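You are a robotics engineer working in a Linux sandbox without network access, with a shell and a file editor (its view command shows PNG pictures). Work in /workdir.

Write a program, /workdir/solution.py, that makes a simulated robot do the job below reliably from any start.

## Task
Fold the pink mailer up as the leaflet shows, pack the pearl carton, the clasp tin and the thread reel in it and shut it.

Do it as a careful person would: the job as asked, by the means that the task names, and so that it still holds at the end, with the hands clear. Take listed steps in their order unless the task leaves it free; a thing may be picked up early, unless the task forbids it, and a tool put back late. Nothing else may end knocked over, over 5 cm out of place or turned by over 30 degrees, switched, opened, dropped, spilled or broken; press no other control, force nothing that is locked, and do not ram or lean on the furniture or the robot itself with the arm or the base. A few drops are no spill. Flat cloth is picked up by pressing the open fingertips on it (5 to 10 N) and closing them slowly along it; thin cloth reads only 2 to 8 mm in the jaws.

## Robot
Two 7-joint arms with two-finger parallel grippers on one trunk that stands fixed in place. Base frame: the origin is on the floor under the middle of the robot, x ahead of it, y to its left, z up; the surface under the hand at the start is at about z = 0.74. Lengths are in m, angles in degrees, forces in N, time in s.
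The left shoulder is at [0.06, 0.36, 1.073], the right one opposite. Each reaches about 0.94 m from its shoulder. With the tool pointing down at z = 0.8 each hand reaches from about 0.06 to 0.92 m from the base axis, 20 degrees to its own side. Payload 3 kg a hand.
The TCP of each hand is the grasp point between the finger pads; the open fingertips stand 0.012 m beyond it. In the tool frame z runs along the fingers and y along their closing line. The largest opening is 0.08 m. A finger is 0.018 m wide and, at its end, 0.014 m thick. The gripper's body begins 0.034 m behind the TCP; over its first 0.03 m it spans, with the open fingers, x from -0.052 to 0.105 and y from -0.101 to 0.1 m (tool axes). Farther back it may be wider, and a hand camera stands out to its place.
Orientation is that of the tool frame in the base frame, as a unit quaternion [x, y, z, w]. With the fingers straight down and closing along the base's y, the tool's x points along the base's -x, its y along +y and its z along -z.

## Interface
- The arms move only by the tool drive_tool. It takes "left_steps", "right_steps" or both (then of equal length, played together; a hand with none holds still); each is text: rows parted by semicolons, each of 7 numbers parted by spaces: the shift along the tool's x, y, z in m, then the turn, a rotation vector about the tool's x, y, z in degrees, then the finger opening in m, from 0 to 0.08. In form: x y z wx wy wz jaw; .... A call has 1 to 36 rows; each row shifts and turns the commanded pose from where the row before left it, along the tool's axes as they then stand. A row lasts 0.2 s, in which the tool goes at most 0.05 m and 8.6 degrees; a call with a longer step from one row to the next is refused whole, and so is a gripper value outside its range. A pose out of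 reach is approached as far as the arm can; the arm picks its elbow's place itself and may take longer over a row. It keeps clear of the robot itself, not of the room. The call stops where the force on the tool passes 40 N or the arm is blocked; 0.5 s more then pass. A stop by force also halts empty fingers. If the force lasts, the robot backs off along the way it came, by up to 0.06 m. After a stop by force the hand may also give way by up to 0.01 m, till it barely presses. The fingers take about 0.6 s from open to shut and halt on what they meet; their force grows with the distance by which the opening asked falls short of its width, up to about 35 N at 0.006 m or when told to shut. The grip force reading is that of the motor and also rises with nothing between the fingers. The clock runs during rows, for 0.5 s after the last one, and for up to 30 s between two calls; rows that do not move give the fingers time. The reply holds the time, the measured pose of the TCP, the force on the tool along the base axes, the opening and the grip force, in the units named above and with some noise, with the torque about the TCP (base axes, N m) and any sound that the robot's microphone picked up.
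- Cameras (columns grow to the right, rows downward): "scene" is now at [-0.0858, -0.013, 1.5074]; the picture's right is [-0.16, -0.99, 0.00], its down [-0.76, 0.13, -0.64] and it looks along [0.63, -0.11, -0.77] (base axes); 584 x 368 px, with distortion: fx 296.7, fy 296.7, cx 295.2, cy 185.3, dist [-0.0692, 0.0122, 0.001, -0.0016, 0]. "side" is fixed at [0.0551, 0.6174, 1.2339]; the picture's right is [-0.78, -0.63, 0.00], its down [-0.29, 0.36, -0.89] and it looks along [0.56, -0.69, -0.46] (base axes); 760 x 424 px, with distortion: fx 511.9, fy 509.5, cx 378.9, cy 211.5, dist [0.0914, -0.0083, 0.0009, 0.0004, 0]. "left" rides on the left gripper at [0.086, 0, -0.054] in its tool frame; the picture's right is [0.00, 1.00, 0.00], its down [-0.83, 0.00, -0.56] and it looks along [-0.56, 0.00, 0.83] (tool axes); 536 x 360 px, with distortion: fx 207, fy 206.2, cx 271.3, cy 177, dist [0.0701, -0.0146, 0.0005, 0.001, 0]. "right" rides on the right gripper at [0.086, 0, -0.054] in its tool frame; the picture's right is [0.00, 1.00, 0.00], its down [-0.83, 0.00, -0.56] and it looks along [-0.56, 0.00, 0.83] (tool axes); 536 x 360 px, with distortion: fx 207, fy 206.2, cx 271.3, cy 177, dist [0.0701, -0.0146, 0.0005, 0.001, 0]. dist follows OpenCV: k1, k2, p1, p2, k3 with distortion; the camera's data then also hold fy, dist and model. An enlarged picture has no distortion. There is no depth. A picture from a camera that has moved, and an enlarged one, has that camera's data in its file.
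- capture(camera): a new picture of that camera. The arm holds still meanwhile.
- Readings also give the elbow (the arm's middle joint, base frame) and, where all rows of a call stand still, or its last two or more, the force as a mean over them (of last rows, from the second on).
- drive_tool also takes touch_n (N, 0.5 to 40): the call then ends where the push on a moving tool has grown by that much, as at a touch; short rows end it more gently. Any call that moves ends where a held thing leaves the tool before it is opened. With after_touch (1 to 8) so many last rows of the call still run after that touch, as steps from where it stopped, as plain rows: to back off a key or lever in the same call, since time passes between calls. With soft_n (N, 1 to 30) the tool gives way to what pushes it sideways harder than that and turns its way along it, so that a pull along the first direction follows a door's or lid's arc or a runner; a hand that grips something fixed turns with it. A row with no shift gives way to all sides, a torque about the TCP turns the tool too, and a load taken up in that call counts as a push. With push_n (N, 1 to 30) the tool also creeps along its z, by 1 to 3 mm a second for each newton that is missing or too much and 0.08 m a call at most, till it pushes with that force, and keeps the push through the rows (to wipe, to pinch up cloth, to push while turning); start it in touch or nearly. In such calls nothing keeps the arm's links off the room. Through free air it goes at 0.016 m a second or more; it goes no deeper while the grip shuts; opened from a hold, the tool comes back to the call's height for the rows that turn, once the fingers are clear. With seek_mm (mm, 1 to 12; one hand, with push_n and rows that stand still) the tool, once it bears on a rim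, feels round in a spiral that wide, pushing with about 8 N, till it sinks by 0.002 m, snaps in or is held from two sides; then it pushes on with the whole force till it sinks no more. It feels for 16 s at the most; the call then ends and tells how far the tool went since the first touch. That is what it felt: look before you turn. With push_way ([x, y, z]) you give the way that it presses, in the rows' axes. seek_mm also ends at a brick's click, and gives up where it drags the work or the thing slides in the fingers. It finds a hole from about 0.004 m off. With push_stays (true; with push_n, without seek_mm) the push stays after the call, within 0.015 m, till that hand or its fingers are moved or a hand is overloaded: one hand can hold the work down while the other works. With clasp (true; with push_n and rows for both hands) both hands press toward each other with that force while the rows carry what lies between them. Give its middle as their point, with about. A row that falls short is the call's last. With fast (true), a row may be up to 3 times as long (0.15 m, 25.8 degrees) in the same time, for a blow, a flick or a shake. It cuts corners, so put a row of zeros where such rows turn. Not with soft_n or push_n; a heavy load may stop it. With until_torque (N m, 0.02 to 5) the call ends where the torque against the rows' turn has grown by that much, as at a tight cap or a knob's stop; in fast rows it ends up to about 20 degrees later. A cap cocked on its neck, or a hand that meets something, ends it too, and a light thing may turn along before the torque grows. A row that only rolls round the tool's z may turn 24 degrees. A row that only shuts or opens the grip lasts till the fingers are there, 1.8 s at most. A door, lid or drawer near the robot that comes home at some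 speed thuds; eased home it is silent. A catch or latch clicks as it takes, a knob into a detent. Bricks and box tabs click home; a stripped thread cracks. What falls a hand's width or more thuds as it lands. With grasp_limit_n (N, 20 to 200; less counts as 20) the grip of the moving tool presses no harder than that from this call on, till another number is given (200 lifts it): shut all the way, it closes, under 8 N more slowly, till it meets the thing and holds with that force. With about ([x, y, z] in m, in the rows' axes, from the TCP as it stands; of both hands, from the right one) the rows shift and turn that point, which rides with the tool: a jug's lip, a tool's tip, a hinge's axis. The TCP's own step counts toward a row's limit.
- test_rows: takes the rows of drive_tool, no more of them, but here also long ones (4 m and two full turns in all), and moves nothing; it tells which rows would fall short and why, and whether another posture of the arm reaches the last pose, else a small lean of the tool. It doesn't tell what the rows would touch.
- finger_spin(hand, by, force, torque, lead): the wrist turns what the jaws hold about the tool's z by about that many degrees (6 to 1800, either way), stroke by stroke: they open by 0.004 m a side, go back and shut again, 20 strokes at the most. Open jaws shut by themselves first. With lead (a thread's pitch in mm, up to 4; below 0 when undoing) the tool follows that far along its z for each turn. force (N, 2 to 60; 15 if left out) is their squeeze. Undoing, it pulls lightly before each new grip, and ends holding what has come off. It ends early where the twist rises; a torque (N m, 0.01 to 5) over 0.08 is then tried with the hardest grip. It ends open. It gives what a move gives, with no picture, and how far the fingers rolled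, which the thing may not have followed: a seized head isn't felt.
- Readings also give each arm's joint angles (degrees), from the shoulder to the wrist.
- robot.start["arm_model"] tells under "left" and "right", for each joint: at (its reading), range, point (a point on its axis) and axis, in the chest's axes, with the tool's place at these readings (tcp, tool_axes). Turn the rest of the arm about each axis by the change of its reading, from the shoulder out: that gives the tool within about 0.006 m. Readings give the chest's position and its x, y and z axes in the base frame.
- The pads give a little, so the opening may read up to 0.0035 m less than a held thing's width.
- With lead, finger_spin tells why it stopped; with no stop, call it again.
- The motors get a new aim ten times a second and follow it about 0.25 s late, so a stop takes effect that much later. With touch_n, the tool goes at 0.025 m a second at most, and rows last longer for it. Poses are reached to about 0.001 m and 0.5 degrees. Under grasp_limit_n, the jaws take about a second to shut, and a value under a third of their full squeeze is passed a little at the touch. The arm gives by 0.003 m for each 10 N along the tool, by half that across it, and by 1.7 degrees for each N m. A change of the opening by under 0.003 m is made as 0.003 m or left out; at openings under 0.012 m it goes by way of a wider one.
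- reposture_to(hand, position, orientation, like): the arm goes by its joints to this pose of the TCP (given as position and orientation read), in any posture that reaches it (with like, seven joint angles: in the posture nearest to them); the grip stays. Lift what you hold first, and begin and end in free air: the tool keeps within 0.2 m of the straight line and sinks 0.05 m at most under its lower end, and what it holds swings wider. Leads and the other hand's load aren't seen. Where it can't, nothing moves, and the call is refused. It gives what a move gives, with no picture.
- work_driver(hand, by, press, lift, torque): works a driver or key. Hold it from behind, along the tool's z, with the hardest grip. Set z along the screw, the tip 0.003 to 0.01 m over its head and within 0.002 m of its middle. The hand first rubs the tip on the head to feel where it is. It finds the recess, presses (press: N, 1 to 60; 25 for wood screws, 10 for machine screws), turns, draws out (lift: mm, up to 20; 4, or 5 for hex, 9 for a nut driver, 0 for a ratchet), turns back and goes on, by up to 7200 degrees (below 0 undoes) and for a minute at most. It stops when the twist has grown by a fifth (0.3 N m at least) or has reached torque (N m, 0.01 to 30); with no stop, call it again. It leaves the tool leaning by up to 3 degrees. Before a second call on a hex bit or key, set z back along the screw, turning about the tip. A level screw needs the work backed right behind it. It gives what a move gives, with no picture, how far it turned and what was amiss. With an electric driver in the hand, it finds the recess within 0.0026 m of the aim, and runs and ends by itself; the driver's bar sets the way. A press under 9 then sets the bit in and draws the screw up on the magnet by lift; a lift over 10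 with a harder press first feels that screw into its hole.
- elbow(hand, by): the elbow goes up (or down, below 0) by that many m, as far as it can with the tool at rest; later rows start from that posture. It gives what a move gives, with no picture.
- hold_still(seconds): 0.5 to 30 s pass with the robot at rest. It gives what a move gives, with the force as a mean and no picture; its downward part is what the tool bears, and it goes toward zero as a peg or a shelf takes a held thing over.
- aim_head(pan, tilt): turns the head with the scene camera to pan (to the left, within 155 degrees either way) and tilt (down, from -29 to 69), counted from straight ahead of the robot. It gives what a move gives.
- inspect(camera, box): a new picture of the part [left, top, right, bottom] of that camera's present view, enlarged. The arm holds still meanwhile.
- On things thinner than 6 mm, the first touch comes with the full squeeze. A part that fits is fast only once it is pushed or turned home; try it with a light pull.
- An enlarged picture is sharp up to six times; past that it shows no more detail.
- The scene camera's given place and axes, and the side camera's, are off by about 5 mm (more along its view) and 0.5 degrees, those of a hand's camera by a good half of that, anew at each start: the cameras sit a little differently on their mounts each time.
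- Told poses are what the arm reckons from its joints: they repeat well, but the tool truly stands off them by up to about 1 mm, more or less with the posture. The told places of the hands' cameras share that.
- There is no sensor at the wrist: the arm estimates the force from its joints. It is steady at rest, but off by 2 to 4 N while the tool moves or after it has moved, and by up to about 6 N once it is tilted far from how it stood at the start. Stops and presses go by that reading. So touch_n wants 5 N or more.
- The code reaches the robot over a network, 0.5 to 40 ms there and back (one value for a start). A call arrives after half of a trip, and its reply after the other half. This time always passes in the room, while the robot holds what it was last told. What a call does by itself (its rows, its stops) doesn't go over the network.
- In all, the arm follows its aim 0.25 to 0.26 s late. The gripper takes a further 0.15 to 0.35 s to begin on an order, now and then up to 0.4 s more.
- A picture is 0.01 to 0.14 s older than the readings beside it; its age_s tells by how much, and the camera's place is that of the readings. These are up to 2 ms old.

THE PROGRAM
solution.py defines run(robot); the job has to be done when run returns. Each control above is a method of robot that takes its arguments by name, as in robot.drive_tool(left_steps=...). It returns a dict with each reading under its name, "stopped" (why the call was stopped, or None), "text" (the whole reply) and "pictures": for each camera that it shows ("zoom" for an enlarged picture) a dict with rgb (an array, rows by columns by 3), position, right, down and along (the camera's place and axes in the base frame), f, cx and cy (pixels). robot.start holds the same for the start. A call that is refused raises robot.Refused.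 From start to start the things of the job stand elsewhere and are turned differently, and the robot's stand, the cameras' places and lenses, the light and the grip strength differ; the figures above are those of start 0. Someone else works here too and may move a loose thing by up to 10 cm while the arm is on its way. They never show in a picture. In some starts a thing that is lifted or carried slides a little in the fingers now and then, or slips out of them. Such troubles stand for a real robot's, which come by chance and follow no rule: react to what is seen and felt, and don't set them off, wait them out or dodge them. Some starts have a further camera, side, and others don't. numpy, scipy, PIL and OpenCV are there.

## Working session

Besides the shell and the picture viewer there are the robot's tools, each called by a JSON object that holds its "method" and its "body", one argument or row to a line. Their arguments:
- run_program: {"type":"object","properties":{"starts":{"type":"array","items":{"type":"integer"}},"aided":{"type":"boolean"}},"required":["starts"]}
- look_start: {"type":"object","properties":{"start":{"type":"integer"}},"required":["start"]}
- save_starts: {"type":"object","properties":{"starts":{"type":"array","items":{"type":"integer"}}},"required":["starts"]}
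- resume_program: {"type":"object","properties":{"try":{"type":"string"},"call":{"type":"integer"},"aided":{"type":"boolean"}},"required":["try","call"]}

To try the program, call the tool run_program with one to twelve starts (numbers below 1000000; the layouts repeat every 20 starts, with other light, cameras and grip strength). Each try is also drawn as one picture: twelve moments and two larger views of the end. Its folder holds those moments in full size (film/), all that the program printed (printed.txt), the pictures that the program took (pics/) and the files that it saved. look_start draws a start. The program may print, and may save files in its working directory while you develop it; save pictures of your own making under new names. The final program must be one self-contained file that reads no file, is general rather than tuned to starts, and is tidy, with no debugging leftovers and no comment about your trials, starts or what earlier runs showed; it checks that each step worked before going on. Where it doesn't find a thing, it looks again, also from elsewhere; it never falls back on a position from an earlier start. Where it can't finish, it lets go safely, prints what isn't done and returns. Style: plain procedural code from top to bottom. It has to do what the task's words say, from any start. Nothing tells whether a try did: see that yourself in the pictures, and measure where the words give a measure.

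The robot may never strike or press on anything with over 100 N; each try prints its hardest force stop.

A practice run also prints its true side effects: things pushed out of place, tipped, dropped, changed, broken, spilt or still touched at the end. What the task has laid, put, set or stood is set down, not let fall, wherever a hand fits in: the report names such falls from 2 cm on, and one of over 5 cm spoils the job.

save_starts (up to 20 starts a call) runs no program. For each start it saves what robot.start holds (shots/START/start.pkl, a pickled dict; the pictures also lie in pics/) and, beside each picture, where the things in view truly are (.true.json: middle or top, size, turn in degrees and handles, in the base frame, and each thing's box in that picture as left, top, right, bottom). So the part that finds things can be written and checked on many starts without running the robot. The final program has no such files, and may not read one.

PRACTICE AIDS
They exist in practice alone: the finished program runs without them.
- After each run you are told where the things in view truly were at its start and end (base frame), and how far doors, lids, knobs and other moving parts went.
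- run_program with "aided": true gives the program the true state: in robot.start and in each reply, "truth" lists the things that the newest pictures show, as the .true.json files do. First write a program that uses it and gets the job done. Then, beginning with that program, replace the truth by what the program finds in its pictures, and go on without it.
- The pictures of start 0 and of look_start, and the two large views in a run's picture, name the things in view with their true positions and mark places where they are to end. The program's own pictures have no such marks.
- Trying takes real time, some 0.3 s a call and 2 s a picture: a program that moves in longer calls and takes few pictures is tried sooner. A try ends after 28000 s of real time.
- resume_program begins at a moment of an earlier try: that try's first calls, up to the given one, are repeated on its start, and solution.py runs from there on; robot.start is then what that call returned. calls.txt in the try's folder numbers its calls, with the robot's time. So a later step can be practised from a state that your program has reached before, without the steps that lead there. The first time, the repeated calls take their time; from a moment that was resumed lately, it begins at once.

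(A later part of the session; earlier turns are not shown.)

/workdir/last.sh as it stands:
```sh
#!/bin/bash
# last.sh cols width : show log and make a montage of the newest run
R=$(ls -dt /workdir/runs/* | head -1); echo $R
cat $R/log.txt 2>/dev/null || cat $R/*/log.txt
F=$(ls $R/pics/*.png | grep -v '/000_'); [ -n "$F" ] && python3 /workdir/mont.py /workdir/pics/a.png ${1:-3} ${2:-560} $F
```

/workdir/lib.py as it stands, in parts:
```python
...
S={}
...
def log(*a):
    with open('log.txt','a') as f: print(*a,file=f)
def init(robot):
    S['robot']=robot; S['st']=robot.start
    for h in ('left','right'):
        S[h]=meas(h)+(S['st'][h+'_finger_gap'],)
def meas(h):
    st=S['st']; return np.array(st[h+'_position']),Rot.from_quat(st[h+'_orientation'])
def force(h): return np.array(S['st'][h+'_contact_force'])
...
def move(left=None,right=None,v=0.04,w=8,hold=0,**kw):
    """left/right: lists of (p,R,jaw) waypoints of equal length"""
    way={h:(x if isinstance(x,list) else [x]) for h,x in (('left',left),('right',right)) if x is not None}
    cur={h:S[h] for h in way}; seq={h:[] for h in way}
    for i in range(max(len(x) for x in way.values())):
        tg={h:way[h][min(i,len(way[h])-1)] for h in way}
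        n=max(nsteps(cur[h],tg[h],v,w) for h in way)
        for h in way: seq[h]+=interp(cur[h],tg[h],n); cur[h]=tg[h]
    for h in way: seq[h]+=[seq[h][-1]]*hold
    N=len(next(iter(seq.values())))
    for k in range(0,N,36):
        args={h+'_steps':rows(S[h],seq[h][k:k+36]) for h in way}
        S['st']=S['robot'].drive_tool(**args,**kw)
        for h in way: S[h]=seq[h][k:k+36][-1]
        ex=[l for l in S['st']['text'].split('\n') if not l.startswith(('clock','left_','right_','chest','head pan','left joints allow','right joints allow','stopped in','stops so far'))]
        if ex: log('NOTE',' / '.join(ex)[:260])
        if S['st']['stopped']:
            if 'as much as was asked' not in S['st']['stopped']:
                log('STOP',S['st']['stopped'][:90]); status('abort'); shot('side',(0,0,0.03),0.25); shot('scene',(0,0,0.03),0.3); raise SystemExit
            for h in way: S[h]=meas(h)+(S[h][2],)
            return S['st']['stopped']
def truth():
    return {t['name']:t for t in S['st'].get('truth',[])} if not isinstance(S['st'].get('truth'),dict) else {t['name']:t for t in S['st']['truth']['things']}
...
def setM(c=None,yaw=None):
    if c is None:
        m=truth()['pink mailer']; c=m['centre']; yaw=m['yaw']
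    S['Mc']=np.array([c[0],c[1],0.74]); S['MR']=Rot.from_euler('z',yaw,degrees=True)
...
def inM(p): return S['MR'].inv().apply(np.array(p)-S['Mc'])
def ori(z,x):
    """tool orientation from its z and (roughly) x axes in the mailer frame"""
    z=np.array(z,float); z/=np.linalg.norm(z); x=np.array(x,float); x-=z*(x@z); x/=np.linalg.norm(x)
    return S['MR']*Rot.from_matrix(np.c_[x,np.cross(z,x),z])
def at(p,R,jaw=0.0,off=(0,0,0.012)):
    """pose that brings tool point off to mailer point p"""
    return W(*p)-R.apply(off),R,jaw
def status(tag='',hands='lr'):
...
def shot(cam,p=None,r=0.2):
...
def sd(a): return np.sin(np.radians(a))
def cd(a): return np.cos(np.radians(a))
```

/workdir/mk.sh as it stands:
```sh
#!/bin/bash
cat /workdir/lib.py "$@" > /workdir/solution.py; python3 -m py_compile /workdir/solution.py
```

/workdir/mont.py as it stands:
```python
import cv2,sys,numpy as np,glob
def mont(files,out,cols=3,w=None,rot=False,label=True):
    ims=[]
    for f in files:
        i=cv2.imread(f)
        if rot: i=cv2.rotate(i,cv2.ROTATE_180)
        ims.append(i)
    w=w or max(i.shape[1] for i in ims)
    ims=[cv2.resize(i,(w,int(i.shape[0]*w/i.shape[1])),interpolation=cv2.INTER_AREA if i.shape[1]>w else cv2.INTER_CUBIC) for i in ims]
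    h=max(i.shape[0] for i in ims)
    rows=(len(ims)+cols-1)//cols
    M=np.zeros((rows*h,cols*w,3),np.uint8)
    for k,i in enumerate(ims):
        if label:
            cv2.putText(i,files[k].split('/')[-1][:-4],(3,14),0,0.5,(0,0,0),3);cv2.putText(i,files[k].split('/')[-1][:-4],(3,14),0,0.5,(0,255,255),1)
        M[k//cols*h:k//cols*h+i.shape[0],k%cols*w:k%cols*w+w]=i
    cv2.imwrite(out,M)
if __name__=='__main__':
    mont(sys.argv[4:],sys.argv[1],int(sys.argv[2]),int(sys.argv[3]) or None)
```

{"method": "run_program", "body": {
  "starts": [0],
  "aided": true
}}

```text
start 0: the program ran to its end; ended at 69 s after 53 calls; force stops 0; side effects: mailer is still touched; picture: runs/017_start0/film.png
truly, at the start (base frame, m): pink mailer middle [0.509, 0.07, 0.741], turned -86.0 degrees; pearl carton middle [0.628, -0.228, 0.759], turned -80.0 degrees; pink mailer inside top [0.513, 0.07, 0.743], turned -86.0 degrees; clasp tin middle [0.549, -0.242, 0.758], turned -84.0 degrees; thread reel middle [0.469, -0.242, 0.758], turned -84.0 degrees; beige project board middle [0.549, -0.237, 0.745], turned -84.0 degrees; pink mailer right inner wall middle [0.522, -0.119, 0.741], turned to 0.0 degrees (shut 90.0, open 0.0); pink mailer back wall middle [0.595, 0.075, 0.741], turned to -0.0 degrees (shut 90.0, open 0.0); pink mailer left back ear middle [0.586, 0.184, 0.741], turned to 0.0 degrees (shut 90.0, open 0.0); pink mailer right wall top middle [0.52, -0.085, 0.741], turned to 0.0 degrees (shut 90.0, open 0.0); pink mailer left lid wing middle [0.672, 0.181, 0.741], turned to 0.0 degrees (shut 90.0, open 0.0); pink mailer left outer wall middle [0.501, 0.189, 0.741], turned to -0.0 degrees (shut 90.0, open 0.0); pink mailer lid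 middle [0.678, 0.081, 0.741], turned to -0.0 degrees (shut 90.0, open 0.0); teal t-shirt middle [0.706, -0.462, 0.776], its own corners (two of the hem, then the upper outer ends) [[0.71, -0.541, 0.745], [0.702, -0.469, 0.745], [0.804, -0.412, 0.745], [0.629, -0.516, 0.745]], the middle of its top edge [0.729, -0.378, 0.749], 20% lying open; pink mailer left wall top middle [0.499, 0.224, 0.741], turned to 0.0 degrees (shut 90.0, open 0.0); pink mailer right front ear middle [0.433, -0.045, 0.741], turned to -0.0 degrees (shut 90.0, open 0.0)
truly, at the end (base frame, m): pink mailer middle [0.386, 0.119, 0.741], turned -88.0 degrees; pearl carton middle [0.628, -0.228, 0.759], turned -80.0 degrees; pink mailer inside top [0.39, 0.119, 0.743], turned -88.0 degrees; clasp tin middle [0.549, -0.242, 0.758], turned -84.0 degrees; thread reel middle [0.469, -0.242, 0.758], turned -84.0 degrees; pink mailer back wall middle [0.471, 0.121, 0.741], turned to -0.0 degrees (shut 90.0, open 0.0); pink mailer front wall middle [0.301, 0.116, 0.742], turned to 0.0 degrees (shut 90.0, open 0.0); pink mailer left back ear middle [0.467, 0.23, 0.742], turned to 0.0 degrees (shut 90.0, open 0.0); pink mailer left outer wall middle [0.382, 0.239, 0.742], turned to 0.0 degrees (shut 90.0, open 0.0); pink mailer lid middle [0.555, 0.124, 0.741], turned to 0.0 degrees (shut 90.0, open 0.0); pink mailer left front ear middle [0.298, 0.225, 0.742], turned to 0.0 degrees (shut 90.0, open 0.0); pink mailer right back ear middle [0.473, 0.012, 0.742], turned to 0.0 degrees (shut 90.0, open 0.0); pink mailer left wall top middle [0.381, 0.273, 0.742], turned to -0.0 degrees (shut 90.0, open 0.0); pink mailer right outer wall middle [0.389, -0.001, 0.742], turned to 0.0 degrees (shut 90.0, open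 0.0); pink mailer left lid wing middle [0.552, 0.224, 0.742], turned to 0.0 degrees (shut 90.0, open 0.0); pink mailer right front ear middle [0.305, 0.007, 0.742], turned to 0.0 degrees (shut 90.0, open 0.0)
truly, parts that move: pink mailer right inner wall turns from 90 (shut) to 0 (open) degrees: 0 at the start, 0 to 0 on the way, -0 at the end; pink mailer back wall turns from 90 (shut) to 0 (open) degrees: -0 at the start, -0 to -0 on the way, -0 at the end; pink mailer left back ear turns from 90 (shut) to 0 (open) degrees: 0 at the start, 0 to 0 on the way, 0 at the end; pink mailer right wall top turns from 90 (shut) to 0 (open) degrees: 0 at the start, 0 to 0 on the way, 0 at the end; pink mailer left lid wing turns from 90 (shut) to 0 (open) degrees: 0 at the start, 0 to 0 on the way, 0 at the end; pink mailer left outer wall turns from 90 (shut) to 0 (open) degrees: -0 at the start, -0 to -0 on the way, 0 at the end; pink mailer lid turns from 90 (shut) to 0 (open) degrees: -0 at the start, -0 to -0 on the way, 0 at the end; pink mailer left wall top turns from 90 (shut) to 0 (open) degrees: 0 at the start, 0 to 0 on the way, -0 at the end
```

```bash
cd /workdir; ./last.sh 2 500
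```

```text
/workdir/runs/017_start0
dragged   l[0.8 9.0 6.3] F[-4 4 6] g80.0 M(18 33 1 y4 t0)
dragged   l[0.8 8.8 6.2] F[-3 0 6] g80.0 M(6 8 1 y3 t0)
dragged   l[0.4 7.6 6.4] F[-2 -0 5] g80.0 M(2 2 1 y2 t0)
down      l[-29.6 -140.8 99.7] F[-3 -1 2] r[-20.8 37.4 6.8] F[4 -7 20] M(0 0 1 y0 t0)
NOTE left hand out of reach, approached as far as the arm can: row 5 (row 5: joint 4 at its end (1 is at the shoulder); short by 0.008 m and 0.0 degrees)
z 2.0 [ -29.7 -111.7   62.6] [-4.6  0.3 -0.6] 0.0
z 4.0 [ -29.8 -111.9   64.7] [-4.5 -1.9  0.8] 0.0
z 6.0 [ -29.4 -111.1   66.8] [-4.1  1.  -2.6] 0.0
z 8.0 [ -29.4 -111.3   68.6] [-3.2  0.5 -1. ] 0.0
z 10.0 [ -30.  -111.3   70.6] [-4.6 -0.2 -0.5] 0.0
z 13.0 [ -29.6 -110.4   73.7] [-3.3  0.4 -0.3] 0.0
z 16.0 [ -29.7 -109.9   77. ] [-2.8  0.6 -1.4] 0.0
z 20.0 [ -29.9 -108.8   80.4] [-3.1  0.1  1.5] 0.0
z 25.0 [ -30.  -106.9   85.4] [-2.2 -1.   0.4] 0.0
z 30.0 [ -30.  -104.    90.8] [-4.4 -2.1 -1.3] 0.0
released  M(0 1 1 y0 t0)
NOTE left hand out of reach, approached as far as the arm can: row 8 (row 8: the arm would meet the robot's body; short by 0.001 m and 4.0 degrees)
STOP stopped in row 9 (left hand): the arm was blocked (arm near the robot's body); the command
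abort     l[-17.9 -139.7 56.5] F[-2 -1 -0] r[-21.1 37.1 7.1] F[-0 -2 2] M(-1 0 1 y0 t0)
```

View /workdir/pics/a.png

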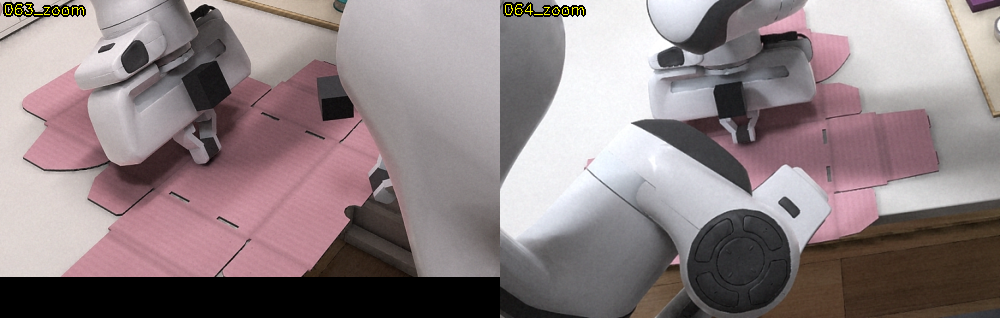

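```bash
cd /workdir; sed -n 12,22p runs/017_start0/calls.txt; python3 - <<'E'
s=open('lib.py').read()
s=s.replace("        if ex: log('NOTE',' / '.join(ex)[:260])\n","""        if ex: log('NOTE',' / '.join(ex)[:260])
        if 'out of reach' in S['st']['text'] and not S.get('lax'): status('abort'); shot('side',(0,0,0.03),0.25); shot('scene',(0,0,0.03),0.3); raise SystemExit
""")
open('lib.py','w').write(s)
E
cat > exp/e9.py <<'E'
def run(robot):
    init(robot); setM()
    X=0.04; L=0.063
    Rr=ori([0,-0.5,-1],[0.001,1,0])
    H=lambda z: at((X-0.03,0.045,z),Rr,0.0,(0.009,0,0.012))
    move(left=at((-0.1,0.05,0.15),ori([0,0,-1],[-1,0,0]),0.0))
    move(left=H(0.1),right=at((X+0.1,-0.14,0.1),ori([0,0,-1],[0,-1,0]))); move(left=H(0.012),right=at((X,-0.14,0.1),ori([0,0,-1],[0,-1,0])),v=0.02)
    move(left=H(-0.005),v=0.002); status('down')
    FW=lambda: truth()['pink mailer front wall']['now']
    Rl=ori([0.0,0,-1],[0,-1,0])
    def P(z,i): return at((X,-0.054-np.sqrt(L*L-max(z,0)**2)+i,z-0.011),Rl,0,(-0.009,0,0.012))
    setM(); move(right=P(0.02,-0.004),v=0.02);move(right=P(-0.0003,-0.004),v=0.004)
    i=0
    while i<0.012:
        i+=0.001; move(right=P(-0.0003,i),hold=1)
        if -S['MR'].inv().apply(force('right'))[1]>8: break
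    for z in np.r_[0.002,0.004,0.006,0.008,0.010,0.013,0.016,0.02,0.025,0.03]:
        move(right=P(z,i),hold=1)
        p,R=meas('right')
        log('z %.1f'%(z*1000),(inM(p+R.apply([-0.009,0,.012]))*1000).round(1),S['MR'].inv().apply(force('right')).round(1),FW())
    p=S['right']; move(right=(p[0]+S['MR'].apply([0,-0.02,0]),p[1],0.0),v=0.01); status('released','')
    def Q(th,i=0.002):
        if th>90:
            r=0.052
            return at((X,-0.054-(r*cd(th)+0.0015*sd(th))-0.009,r*sd(th)+0.0015-0.0015*cd(th)),Rl)
        return at((X,-0.054-(L*cd(th)+0.0015*sd(th))-0.009+i,L*sd(th)-0.011),Rl)
    for tgt in (45,60,90,110,130):
        a=FW(); setM()
        move(right=[Q(a,-0.008),Q(a,0.002)],v=0.004); status('engage','r')
        move(right=[Q(t,0.003+0.002*(t<50)) for t in np.arange(a,tgt+2.5,4)[1:]],hold=2); status('at %d'%tgt,'r')
        if tgt>90: move(right=[Q(t,0) for t in np.linspace(tgt,90,6)]); status('back90','r')
        p=S['right']; move(right=(p[0]+S['MR'].apply([0,-0.015-tgt*0.0004,0]),p[1],0.0),v=0.01); status('released','')
        S['st']=robot.hold_still(seconds=10); status('later','')
    shot('scene');shot('scene',(0,-0.06,0.03),0.2)
E
./mk.sh exp/e9.py
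```

```text
12 18.8 s drive_tool
13 20.1 s drive_tool
14 21.2 s drive_tool
15 21.9 s drive_tool
16 22.8 s drive_tool
17 26.0 s drive_tool
18 28.9 s drive_tool
19 30.4 s drive_tool
20 33.0 s drive_tool
21 34.5 s drive_tool
22 35.8 s drive_tool
```

{"method": "resume_program", "body": {
  "try": "runs/017_start0",
  "call": 16,
  "aided": true
}}

```text
start 0: the program ran to its end; ended at 50 s after 25 calls; force stops 1, the hardest at 40 N; side effects: mailer is still touched; picture: runs/018_start0/film.png
truly, at the start (base frame, m): pink mailer middle [0.509, 0.07, 0.741], turned -86.0 degrees; pearl carton middle [0.628, -0.228, 0.759], turned -80.0 degrees; pink mailer inside top [0.513, 0.07, 0.743], turned -86.0 degrees; clasp tin middle [0.549, -0.242, 0.758], turned -84.0 degrees; thread reel middle [0.469, -0.242, 0.758], turned -84.0 degrees; beige project board middle [0.549, -0.237, 0.745], turned -84.0 degrees; pink mailer right inner wall middle [0.522, -0.119, 0.741], turned to 0.0 degrees (shut 90.0, open 0.0); pink mailer back wall middle [0.595, 0.075, 0.741], turned to -0.0 degrees (shut 90.0, open 0.0); pink mailer left back ear middle [0.586, 0.184, 0.741], turned to 0.0 degrees (shut 90.0, open 0.0); pink mailer right wall top middle [0.52, -0.085, 0.741], turned to 0.0 degrees (shut 90.0, open 0.0); pink mailer left lid wing middle [0.672, 0.181, 0.741], turned to 0.0 degrees (shut 90.0, open 0.0); pink mailer left outer wall middle [0.501, 0.189, 0.741], turned to -0.0 degrees (shut 90.0, open 0.0); pink mailer lid middle [0.678, 0.081, 0.741], turned to -0.0 degrees (shut 90.0, open 0.0); teal t-shirt middle [0.706, -0.462, 0.776], its own corners (two of the hem, then the upper outer ends) [[0.71, -0.541, 0.745], [0.702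, -0.469, 0.745], [0.804, -0.412, 0.745], [0.629, -0.516, 0.745]], the middle of its top edge [0.729, -0.378, 0.749], 20% lying open; pink mailer left wall top middle [0.499, 0.224, 0.741], turned to 0.0 degrees (shut 90.0, open 0.0); pink mailer right front ear middle [0.433, -0.045, 0.741], turned to -0.0 degrees (shut 90.0, open 0.0)
truly, at the end (base frame, m): pink mailer middle [0.388, 0.116, 0.741], turned -88.0 degrees; pearl carton middle [0.628, -0.228, 0.759], turned -80.0 degrees; clasp tin middle [0.549, -0.242, 0.758], turned -84.0 degrees; thread reel middle [0.469, -0.242, 0.758], turned -84.0 degrees; pink mailer back wall middle [0.473, 0.12, 0.741], turned to -0.0 degrees (shut 90.0, open 0.0); pink mailer front wall middle [0.303, 0.113, 0.743], turned to 2.7 degrees (shut 90.0, open 0.0); pink mailer right front ear middle [0.308, 0.005, 0.743], turned to -0.0 degrees (shut 90.0, open 0.0); pink mailer right back ear middle [0.476, 0.011, 0.741], turned to 0.0 degrees (shut 90.0, open 0.0); pink mailer right outer wall middle [0.392, -0.003, 0.742], turned to 0.6 degrees (shut 90.0, open 0.0); pink mailer left back ear middle [0.468, 0.228, 0.741], turned to 0.0 degrees (shut 90.0, open 0.0); pink mailer lid middle [0.557, 0.123, 0.742], turned to 0.1 degrees (shut 90.0, open 0.0); pink mailer left outer wall middle [0.383, 0.236, 0.742], turned to 0.6 degrees (shut 90.0, open 0.0); pink mailer right wall top middle [0.393, -0.038, 0.742], turned to -0.0 degrees (shut 90.0, open 0.0); pink mailer left front ear middle [0.3, 0.222, 0.743], turned to -0.0 degrees (shut 90.0, open 0.0); pink mailer right lid wing middle [0.561, 0.023, 0.742], turned to 0.0 degrees (shut 90.0, open 0.0); pink mailer left lid wing middle [0.553, 0.223, 0.742], turned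 to 0.0 degrees (shut 90.0, open 0.0)
truly, parts that move: pink mailer right inner wall turns from 90 (shut) to 0 (open) degrees: 0 at the start, 0 to 0 on the way, -0 at the end; pink mailer back wall turns from 90 (shut) to 0 (open) degrees: -0 at the start, -0 to 3.3 on the way, -0 at the end; pink mailer left back ear turns from 90 (shut) to 0 (open) degrees: 0 at the start, 0 to 0 on the way, 0 at the end; pink mailer right wall top turns from 90 (shut) to 0 (open) degrees: 0 at the start, 0 to 0 on the way, -0 at the end; pink mailer left lid wing turns from 90 (shut) to 0 (open) degrees: 0 at the start, 0 to 0 on the way, 0 at the end; pink mailer left outer wall turns from 90 (shut) to 0 (open) degrees: -0 at the start, -0 to 0.6 on the way, 0.6 at the end; pink mailer lid turns from 90 (shut) to 0 (open) degrees: -0 at the start, -0 to 0.1 on the way, 0.1 at the end; pink mailer left wall top turns from 90 (shut) to 0 (open) degrees: 0 at the start, 0 to 0 on the way, 0 at the end
```

```bash
cd /workdir; ./last.sh 2 500
```

```text
/workdir/runs/018_start0
down      l[8.9 36.5 6.8] F[-9 -5 25] r[39.6 -140.5 99.8] F[-1 -1 -1] M(0 0 1 y0 t0)
z 2.0 [  39.5 -116.1  -10.2] [-0.2 -7.3  0.1] 1.3
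z 4.0 [  39.7 -116.    -8.1] [ 0.6 -7.1  0.9] 3.4
z 6.0 [  39.6 -115.8   -6.4] [ 0.8 -6.5  0.2] 4.8
z 8.0 [  39.6 -115.8   -4.3] [ 0.9 -5.9  0. ] 6.6
z 10.0 [  39.5 -115.3   -2.1] [ 0.9 -6.3 -0.1] 8.1
z 13.0 [  40.  -114.5    0.5] [-0.5 -7.8 -0.2] 9.4
z 16.0 [  40.2 -114.     3.3] [ 0.6 -8.2  0. ] 10.0
z 20.0 [  40.1 -113.3    7.7] [ 0.5 -8.3 -0.1] 10.8
z 25.0 [  40.1 -111.9   12.1] [  0.1 -11.4   0. ] 13.2
z 30.0 [  40.  -110.2   17.4] [  1.3 -11.8   0.9] 17.5
STOP stopped in row 2 (left hand): the force on the tool passed its limit at 40 N (the readings
abort     l[9.5 40.6 7.2] F[-4 -1 1] g9.7 r[38.8 -121.9 17.9] F[-1 -1 2] FW=3 M(1 3 2 y0 t0)
```

View /workdir/pics/a.png

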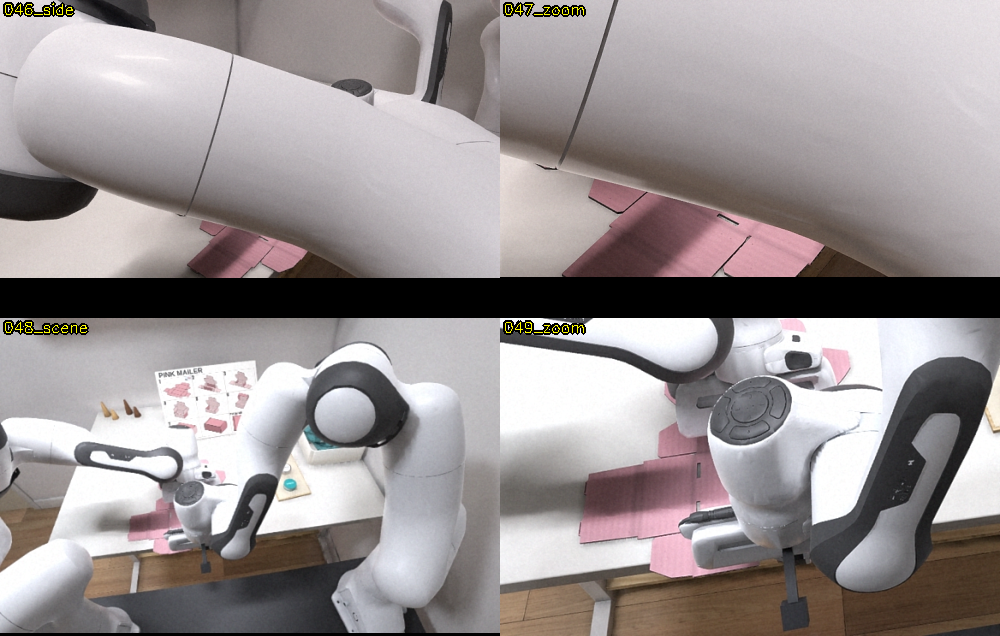

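```bash
cd /workdir; ls; cat lib.py; cat mk.sh last.sh; ls exp runs
```

```text
__pycache__
exp
last.sh
lib.py
mk.sh
mont.py
parts.py
pics
runs
shots
solution.py
start0
tl.py
import numpy as np, cv2, pickle
from scipy.spatial.transform import Rotation as Rot
np.set_printoptions(precision=4,suppress=True,linewidth=200)
S={}
LOG=[]
def log(*a):
    with open('log.txt','a') as f: print(*a,file=f)
def init(robot):
    S['robot']=robot; S['st']=robot.start
    for h in ('left','right'):
        S[h]=meas(h)+(S['st'][h+'_finger_gap'],)
def meas(h):
    st=S['st']; return np.array(st[h+'_position']),Rot.from_quat(st[h+'_orientation'])
def force(h): return np.array(S['st'][h+'_contact_force'])
def interp(a,b,n):
    rv=(a[1].inv()*b[1]).as_rotvec()
    return [(a[0]+(b[0]-a[0])*i/n,a[1]*Rot.from_rotvec(rv*i/n),b[2]) for i in range(1,n+1)]
def nsteps(a,b,v=0.04,w=8):
    return int(max(np.linalg.norm(b[0]-a[0])/v,np.degrees((a[1].inv()*b[1]).magnitude())/w))+1
def rows(a,ps):
    out=[]
    for b in ps:
        d=a[1].inv().apply(b[0]-a[0]); w=np.degrees((a[1].inv()*b[1]).as_rotvec())
        out.append(' '.join('%.6f'%v for v in [*d,*w,min(max(b[2],0),0.08)])); a=b
    return ';'.join(out)
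def move(left=None,right=None,v=0.04,w=8,hold=0,**kw):
    """left/right: lists of (p,R,jaw) waypoints of equal length"""
    way={h:(x if isinstance(x,list) else [x]) for h,x in (('left',left),('right',right)) if x is not None}
    cur={h:S[h] for h in way}; seq={h:[] for h in way}
    for i in range(max(len(x) for x in way.values())):
        tg={h:way[h][min(i,len(way[h])-1)] for h in way}
        n=max(nsteps(cur[h],tg[h],v,w) for h in way)
        for h in way: seq[h]+=interp(cur[h],tg[h],n); cur[h]=tg[h]
    for h in way: seq[h]+=[seq[h][-1]]*hold
    N=len(next(iter(seq.values())))
    for k in range(0,N,36):
        args={h+'_steps':rows(S[h],seq[h][k:k+36]) for h in way}
        S['st']=S['robot'].drive_tool(**args,**kw)
        for h in way: S[h]=seq[h][k:k+36][-1]
        ex=[l for l in S['st']['text'].split('\n') if not l.startswith(('clock','left_','right_','chest','head pan','left joints allow','right joints allow','stopped in','stops so far'))]
        if ex: log('NOTE',' / '.join(ex)[:260])
        if 'out of reach' in S['st']['text'] and not S.get('lax'): status('abort'); shot('side',(0,0,0.03),0.25); shot('scene',(0,0,0.03),0.3); raise SystemExit
        if S['st']['stopped']:
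            if 'as much as was asked' not in S['st']['stopped']:
                log('STOP',S['st']['stopped'][:90]); status('abort'); shot('side',(0,0,0.03),0.25); shot('scene',(0,0,0.03),0.3); raise SystemExit
            for h in way: S[h]=meas(h)+(S[h][2],)
            return S['st']['stopped']
def truth():
    return {t['name']:t for t in S['st'].get('truth',[])} if not isinstance(S['st'].get('truth'),dict) else {t['name']:t for t in S['st']['truth']['things']}
def angs():
    T=truth(); o=[]
    for n,t in T.items():
        if 'moves' in t and abs(t['now'])>0.7: o.append(''.join(w[0] for w in n.split()[2:]).upper()+'=%.0f'%t['now'])
    m=T.get('pink mailer')
    if m:
        c=inM(m['centre'])*1000
        o.append('M(%.0f %.0f %.0f y%.0f t%s)'%(*c,(m['yaw']-S['MR'].as_euler('zyx',degrees=True)[0]+180)%360-180,m['tilt']))
    return ' '.join(sorted(o))
def setM(c=None,yaw=None):
    if c is None:
        m=truth()['pink mailer']; c=m['centre']; yaw=m['yaw']
    S['Mc']=np.array([c[0],c[1],0.74]); S['MR']=Rot.from_euler('z',yaw,degrees=True)
def W(*p): return S['Mc']+S['MR'].apply(np.array(p,float))
def inM(p): return S['MR'].inv().apply(np.array(p)-S['Mc'])
def ori(z,x):
    """tool orientation from its z and (roughly) x axes in the mailer frame"""
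    z=np.array(z,float); z/=np.linalg.norm(z); x=np.array(x,float); x-=z*(x@z); x/=np.linalg.norm(x)
    return S['MR']*Rot.from_matrix(np.c_[x,np.cross(z,x),z])
def at(p,R,jaw=0.0,off=(0,0,0.012)):
    """pose that brings tool point off to mailer point p"""
    return W(*p)-R.apply(off),R,jaw
def status(tag='',hands='lr'):
    st=S['st']; s='%-9s'%tag
    for h in ('left','right'):
        if h[0] not in hands: continue
        p,R=meas(h)
        s+=' %s[%.1f %.1f %.1f] F[%.0f %.0f %.0f]'%(h[0],*inM(p+R.apply([0,0,.012]))*1000,*S['MR'].inv().apply(force(h)))
        if st[h+'_finger_gap']>0.0005: s+=' g%.1f'%(st[h+'_finger_gap']*1000)
    snd=[l for l in st['text'].split('\n') if 'sound' in l or 'hear' in l or 'click' in l]
    log(s,angs())
def project(cam,P):
    d=np.atleast_2d(P)-cam['position']; z=d@cam['along']; x=d@cam['right']/z; y=d@cam['down']/z
    if 'dist' in cam:
        k1,k2,p1,p2,k3=cam['dist']; r2=x*x+y*y; f=1+r2*(k1+r2*(k2+r2*k3))
        x,y=x*f+2*p1*x*y+p2*(r2+2*x*x),y*f+p1*(r2+2*y*y)+2*p2*x*y
    return np.c_[cam['f']*x+cam['cx'],cam.get('fy',cam['f'])*y+cam['cy']]
CAM={}
def shot(cam,p=None,r=0.2):
    rb=S['robot']
    if cam not in CAM and cam in rb.start['pictures']: CAM[cam]=rb.start['pictures'][cam]
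    if p is None or cam not in CAM or cam in('left','right'):
        r_=rb.capture(camera=cam); CAM[cam]=r_['pictures'][cam]; S['st']=dict(S['st'],truth=r_.get('truth',[]))
        if p is None: return CAM[cam]
    c=CAM[cam]; u=project(c,W(*p))[0]; s=c['f']*r/((W(*p)-c['position'])@c['along']); h,w=c['rgb'].shape[:2]
    box=[int(max(0,u[0]-s)),int(max(0,u[1]-s*h/w)),int(min(w,u[0]+s)),int(min(h,u[1]+s*h/w))]
    r_=rb.inspect(camera=cam,box=box); S['st']=dict(S['st'],truth=r_.get('truth',[])); return r_['pictures']['zoom']
def sd(a): return np.sin(np.radians(a))
def cd(a): return np.cos(np.radians(a))
#!/bin/bash
cat /workdir/lib.py "$@" > /workdir/solution.py; python3 -m py_compile /workdir/solution.py
#!/bin/bash
# last.sh cols width : show log and make a montage of the newest run
R=$(ls -dt /workdir/runs/* | head -1); echo $R
cat $R/log.txt 2>/dev/null || cat $R/*/log.txt
F=$(ls $R/pics/*.png | grep -v '/000_'); [ -n "$F" ] && python3 /workdir/mont.py /workdir/pics/a.png ${1:-3} ${2:-560} $F
exp:
e1.py
e2.py
e3.py
e4.py
e5.py
e6.py
e7.py
e8.py
e9.py

runs:
002_start0
003_start0
004_start0
005_start0
006_start0
007_start0
008_start0
009_start0
010_start0
011_start0
012_start0
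013_start0
014_start0
015_start0
016_start0
017_start0
018_start0
```

```bash
cd /workdir; cat exp/e9.py; cat exp/e8.py 2>/dev/null | head -80
```

```text
def run(robot):
    init(robot); setM()
    X=0.04; L=0.063
    Rr=ori([0,-0.5,-1],[0.001,1,0])
    H=lambda z: at((X-0.03,0.045,z),Rr,0.0,(0.009,0,0.012))
    move(left=at((-0.1,0.05,0.15),ori([0,0,-1],[-1,0,0]),0.0))
    move(left=H(0.1),right=at((X+0.1,-0.14,0.1),ori([0,0,-1],[0,-1,0]))); move(left=H(0.012),right=at((X,-0.14,0.1),ori([0,0,-1],[0,-1,0])),v=0.02)
    move(left=H(-0.005),v=0.002); status('down')
    FW=lambda: truth()['pink mailer front wall']['now']
    Rl=ori([0.0,0,-1],[0,-1,0])
    def P(z,i): return at((X,-0.054-np.sqrt(L*L-max(z,0)**2)+i,z-0.011),Rl,0,(-0.009,0,0.012))
    setM(); move(right=P(0.02,-0.004),v=0.02);move(right=P(-0.0003,-0.004),v=0.004)
    i=0
    while i<0.012:
        i+=0.001; move(right=P(-0.0003,i),hold=1)
        if -S['MR'].inv().apply(force('right'))[1]>8: break
    for z in np.r_[0.002,0.004,0.006,0.008,0.010,0.013,0.016,0.02,0.025,0.03]:
        move(right=P(z,i),hold=1)
        p,R=meas('right')
        log('z %.1f'%(z*1000),(inM(p+R.apply([-0.009,0,.012]))*1000).round(1),S['MR'].inv().apply(force('right')).round(1),FW())
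    p=S['right']; move(right=(p[0]+S['MR'].apply([0,-0.02,0]),p[1],0.0),v=0.01); status('released','')
    def Q(th,i=0.002):
        if th>90:
            r=0.052
            return at((X,-0.054-(r*cd(th)+0.0015*sd(th))-0.009,r*sd(th)+0.0015-0.0015*cd(th)),Rl)
        return at((X,-0.054-(L*cd(th)+0.0015*sd(th))-0.009+i,L*sd(th)-0.011),Rl)
    for tgt in (45,60,90,110,130):
        a=FW(); setM()
        move(right=[Q(a,-0.008),Q(a,0.002)],v=0.004); status('engage','r')
        move(right=[Q(t,0.003+0.002*(t<50)) for t in np.arange(a,tgt+2.5,4)[1:]],hold=2); status('at %d'%tgt,'r')
        if tgt>90: move(right=[Q(t,0) for t in np.linspace(tgt,90,6)]); status('back90','r')
        p=S['right']; move(right=(p[0]+S['MR'].apply([0,-0.015-tgt*0.0004,0]),p[1],0.0),v=0.01); status('released','')
        S['st']=robot.hold_still(seconds=10); status('later','')
    shot('scene');shot('scene',(0,-0.06,0.03),0.2)
def run(robot):
    init(robot); setM()
    def test(tag,x,z0,R,jaw,off,d=0.007,v=0.002):
        setM()
        P=lambda y,z: at((x,y,z0+z),R,jaw,off)
        move(left=P(0,0.03)); move(left=P(0,0.005),v=0.01); move(left=P(0,-d),v=0.002)
        o=[]
        for y in (0.02,-0.02,0.0):
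            p0=meas('left')[0]; m0=np.array(truth()['pink mailer']['centre'])
            move(left=P(y,-d),v=v)
            o.append('F%s dfing %.0f dcard %.0f'%(S['MR'].inv().apply(force('left')).round(1),np.linalg.norm(meas('left')[0]-p0)*1000,np.linalg.norm(truth()['pink mailer']['centre']-m0)*1000))
        log(tag,*o); move(left=P(0,0.03),v=0.01)
    R0=ori([0,0,-1],[0,-1,0]); Rx=ori([0,0.4,-1],[0,-1,0]); Ry=ori([0.2,0,-1],[0,-1,0]); 
    ox=(0.009,0,0.012); 
    test('card flat light',0,0.003,R0,0,(0,0,0.012),d=0.002)
    test('card flat open light',0,0.003,R0,0.08,(0,0,0.012),d=0.002)
    test('card flat open light fast',0,0.003,R0,0.08,(0,0,0.012),v=0.01,d=0.002)
    test('card x light',0,0.003,Rx,0,ox,d=0.002)
    test('card x open light',0,0.003,Rx,0.08,ox,d=0.002)
    test('card x open light fast',0,0.003,Rx,0.08,ox,d=0.002,v=0.01)
    test('card y light',0,0.003,Ry,0,(0,0.012,0.012),d=0.002)
    test('card flat',0,0.003,R0,0,(0,0,0.012),d=0.005)
    test('card flat open',0,0.003,R0,0.08,(0,0,0.012),d=0.005)
    test('card x',0,0.003,Rx,0,ox,d=0.005)
    test('card flat open fast',0,0.003,R0,0.08,(0,0,0.012),v=0.01,d=0.005)
```

View /workdir/start0/pics/000_scene.png

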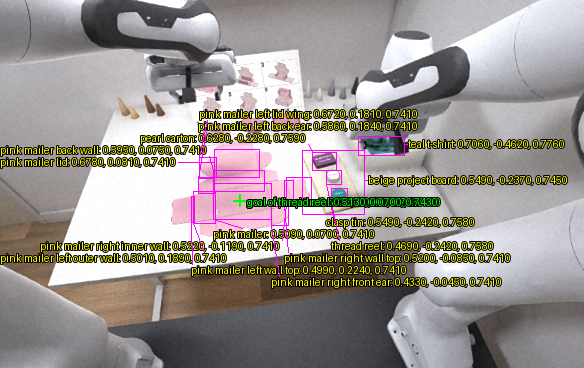

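View /workdir/start0/pics/000_side.png

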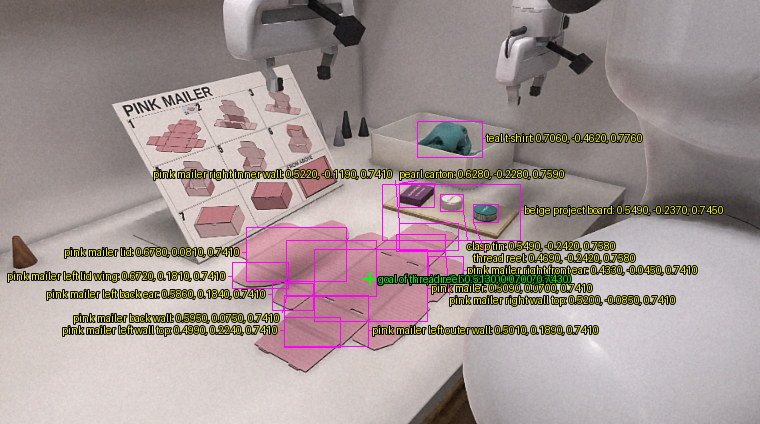

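```bash
cd /workdir; ls pics; ls runs/002_start0/pics; cat runs/017_start0/calls.txt | head -30; cat runs/018_start0/log.txt; cat tl.py parts.py
```

```text
a.png
b.png
m1.png
m2.png
000_left.json
000_left.png
000_right.json
000_right.png
000_scene.json
000_scene.png
000_side.json
000_side.png
003_zoom.json
003_zoom.png
004_zoom.json
004_zoom.png
005_zoom.json
005_zoom.png
006_zoom.json
006_zoom.png
007_zoom.json
007_zoom.png
008_zoom.json
008_zoom.png
009_zoom.json
009_zoom.png
010_zoom.json
010_zoom.png
011_zoom.json
011_zoom.png
012_zoom.json
012_zoom.png
015_left.json
015_left.png
016_zoom.json
016_zoom.png
017_zoom.json
017_zoom.png
018_zoom.json
018_zoom.png
019_zoom.json
019_zoom.png
020_zoom.json
020_zoom.png
022_left.json
022_left.png
023_zoom.json
023_zoom.png
1 2.1 s drive_tool
2 3.1 s drive_tool
3 4.4 s drive_tool
4 10.5 s drive_tool
5 11.2 s drive_tool
6 12.2 s drive_tool
7 13.1 s drive_tool
8 14.4 s drive_tool
9 16.5 s drive_tool
10 17.2 s drive_tool
11 17.9 s drive_tool
12 18.8 s drive_tool
13 20.1 s drive_tool
14 21.2 s drive_tool
15 21.9 s drive_tool
16 22.8 s drive_tool
17 26.0 s drive_tool
18 28.9 s drive_tool
19 30.4 s drive_tool
20 33.0 s drive_tool
21 34.5 s drive_tool
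22 35.8 s drive_tool
23 36.7 s drive_tool
24 37.6 s drive_tool
25 38.5 s drive_tool
26 39.4 s drive_tool
27 40.3 s drive_tool
28 41.3 s drive_tool
29 42.2 s drive_tool
30 43.1 s drive_tool
down      l[8.9 36.5 6.8] F[-9 -5 25] r[39.6 -140.5 99.8] F[-1 -1 -1] M(0 0 1 y0 t0)
z 2.0 [  39.5 -116.1  -10.2] [-0.2 -7.3  0.1] 1.3
z 4.0 [  39.7 -116.    -8.1] [ 0.6 -7.1  0.9] 3.4
z 6.0 [  39.6 -115.8   -6.4] [ 0.8 -6.5  0.2] 4.8
z 8.0 [  39.6 -115.8   -4.3] [ 0.9 -5.9  0. ] 6.6
z 10.0 [  39.5 -115.3   -2.1] [ 0.9 -6.3 -0.1] 8.1
z 13.0 [  40.  -114.5    0.5] [-0.5 -7.8 -0.2] 9.4
z 16.0 [  40.2 -114.     3.3] [ 0.6 -8.2  0. ] 10.0
z 20.0 [  40.1 -113.3    7.7] [ 0.5 -8.3 -0.1] 10.8
z 25.0 [  40.1 -111.9   12.1] [  0.1 -11.4   0. ] 13.2
z 30.0 [  40.  -110.2   17.4] [  1.3 -11.8   0.9] 17.5
STOP stopped in row 2 (left hand): the force on the tool passed its limit at 40 N (the readings
abort     l[9.5 40.6 7.2] F[-4 -1 1] g9.7 r[38.8 -121.9 17.9] F[-1 -1 2] FW=3 M(1 3 2 y0 t0)
import json,glob,sys
for s in range(20):
    th={}
    for f in glob.glob(f'shots/{s}/pics/*.true.json'):
        for t in json.load(open(f))['things']: th[t['name']]=t
    print('---',s)
    for n,t in th.items():
        if 'moves' in t: continue
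        print('  ',n,t.get('centre',t.get('top')),t.get('size'),t.get('yaw'))
    print('   parts', len([1 for t in th.values() if 'moves' in t]))
import json,glob,sys,numpy as np,collections
acc=collections.defaultdict(list)
for s in range(20):
    th={}
    for f in glob.glob(f'shots/{s}/pics/*.true.json'):
        for t in json.load(open(f))['things']: th[t['name']]=t
    m=th['pink mailer']; c=np.array(m['centre']); a=np.radians(m['yaw'])
    R=np.array([[np.cos(a),-np.sin(a),0],[np.sin(a),np.cos(a),0],[0,0,1]])
    for n,t in th.items():
        if 'moves' in t:
            acc[n].append(np.r_[R.T@(np.array(t['centre'])-c),R.T@(np.array(t['pivot'])-c),R.T@np.array(t['axis']), R.T@(np.array(t.get('handles',[t['centre']])[0])-c),t['shut_open']])
np.set_printoptions(precision=4,suppress=True,linewidth=200)
for n in sorted(acc): print(f'{n:32s}',len(acc[n]),np.mean(acc[n],0))
```

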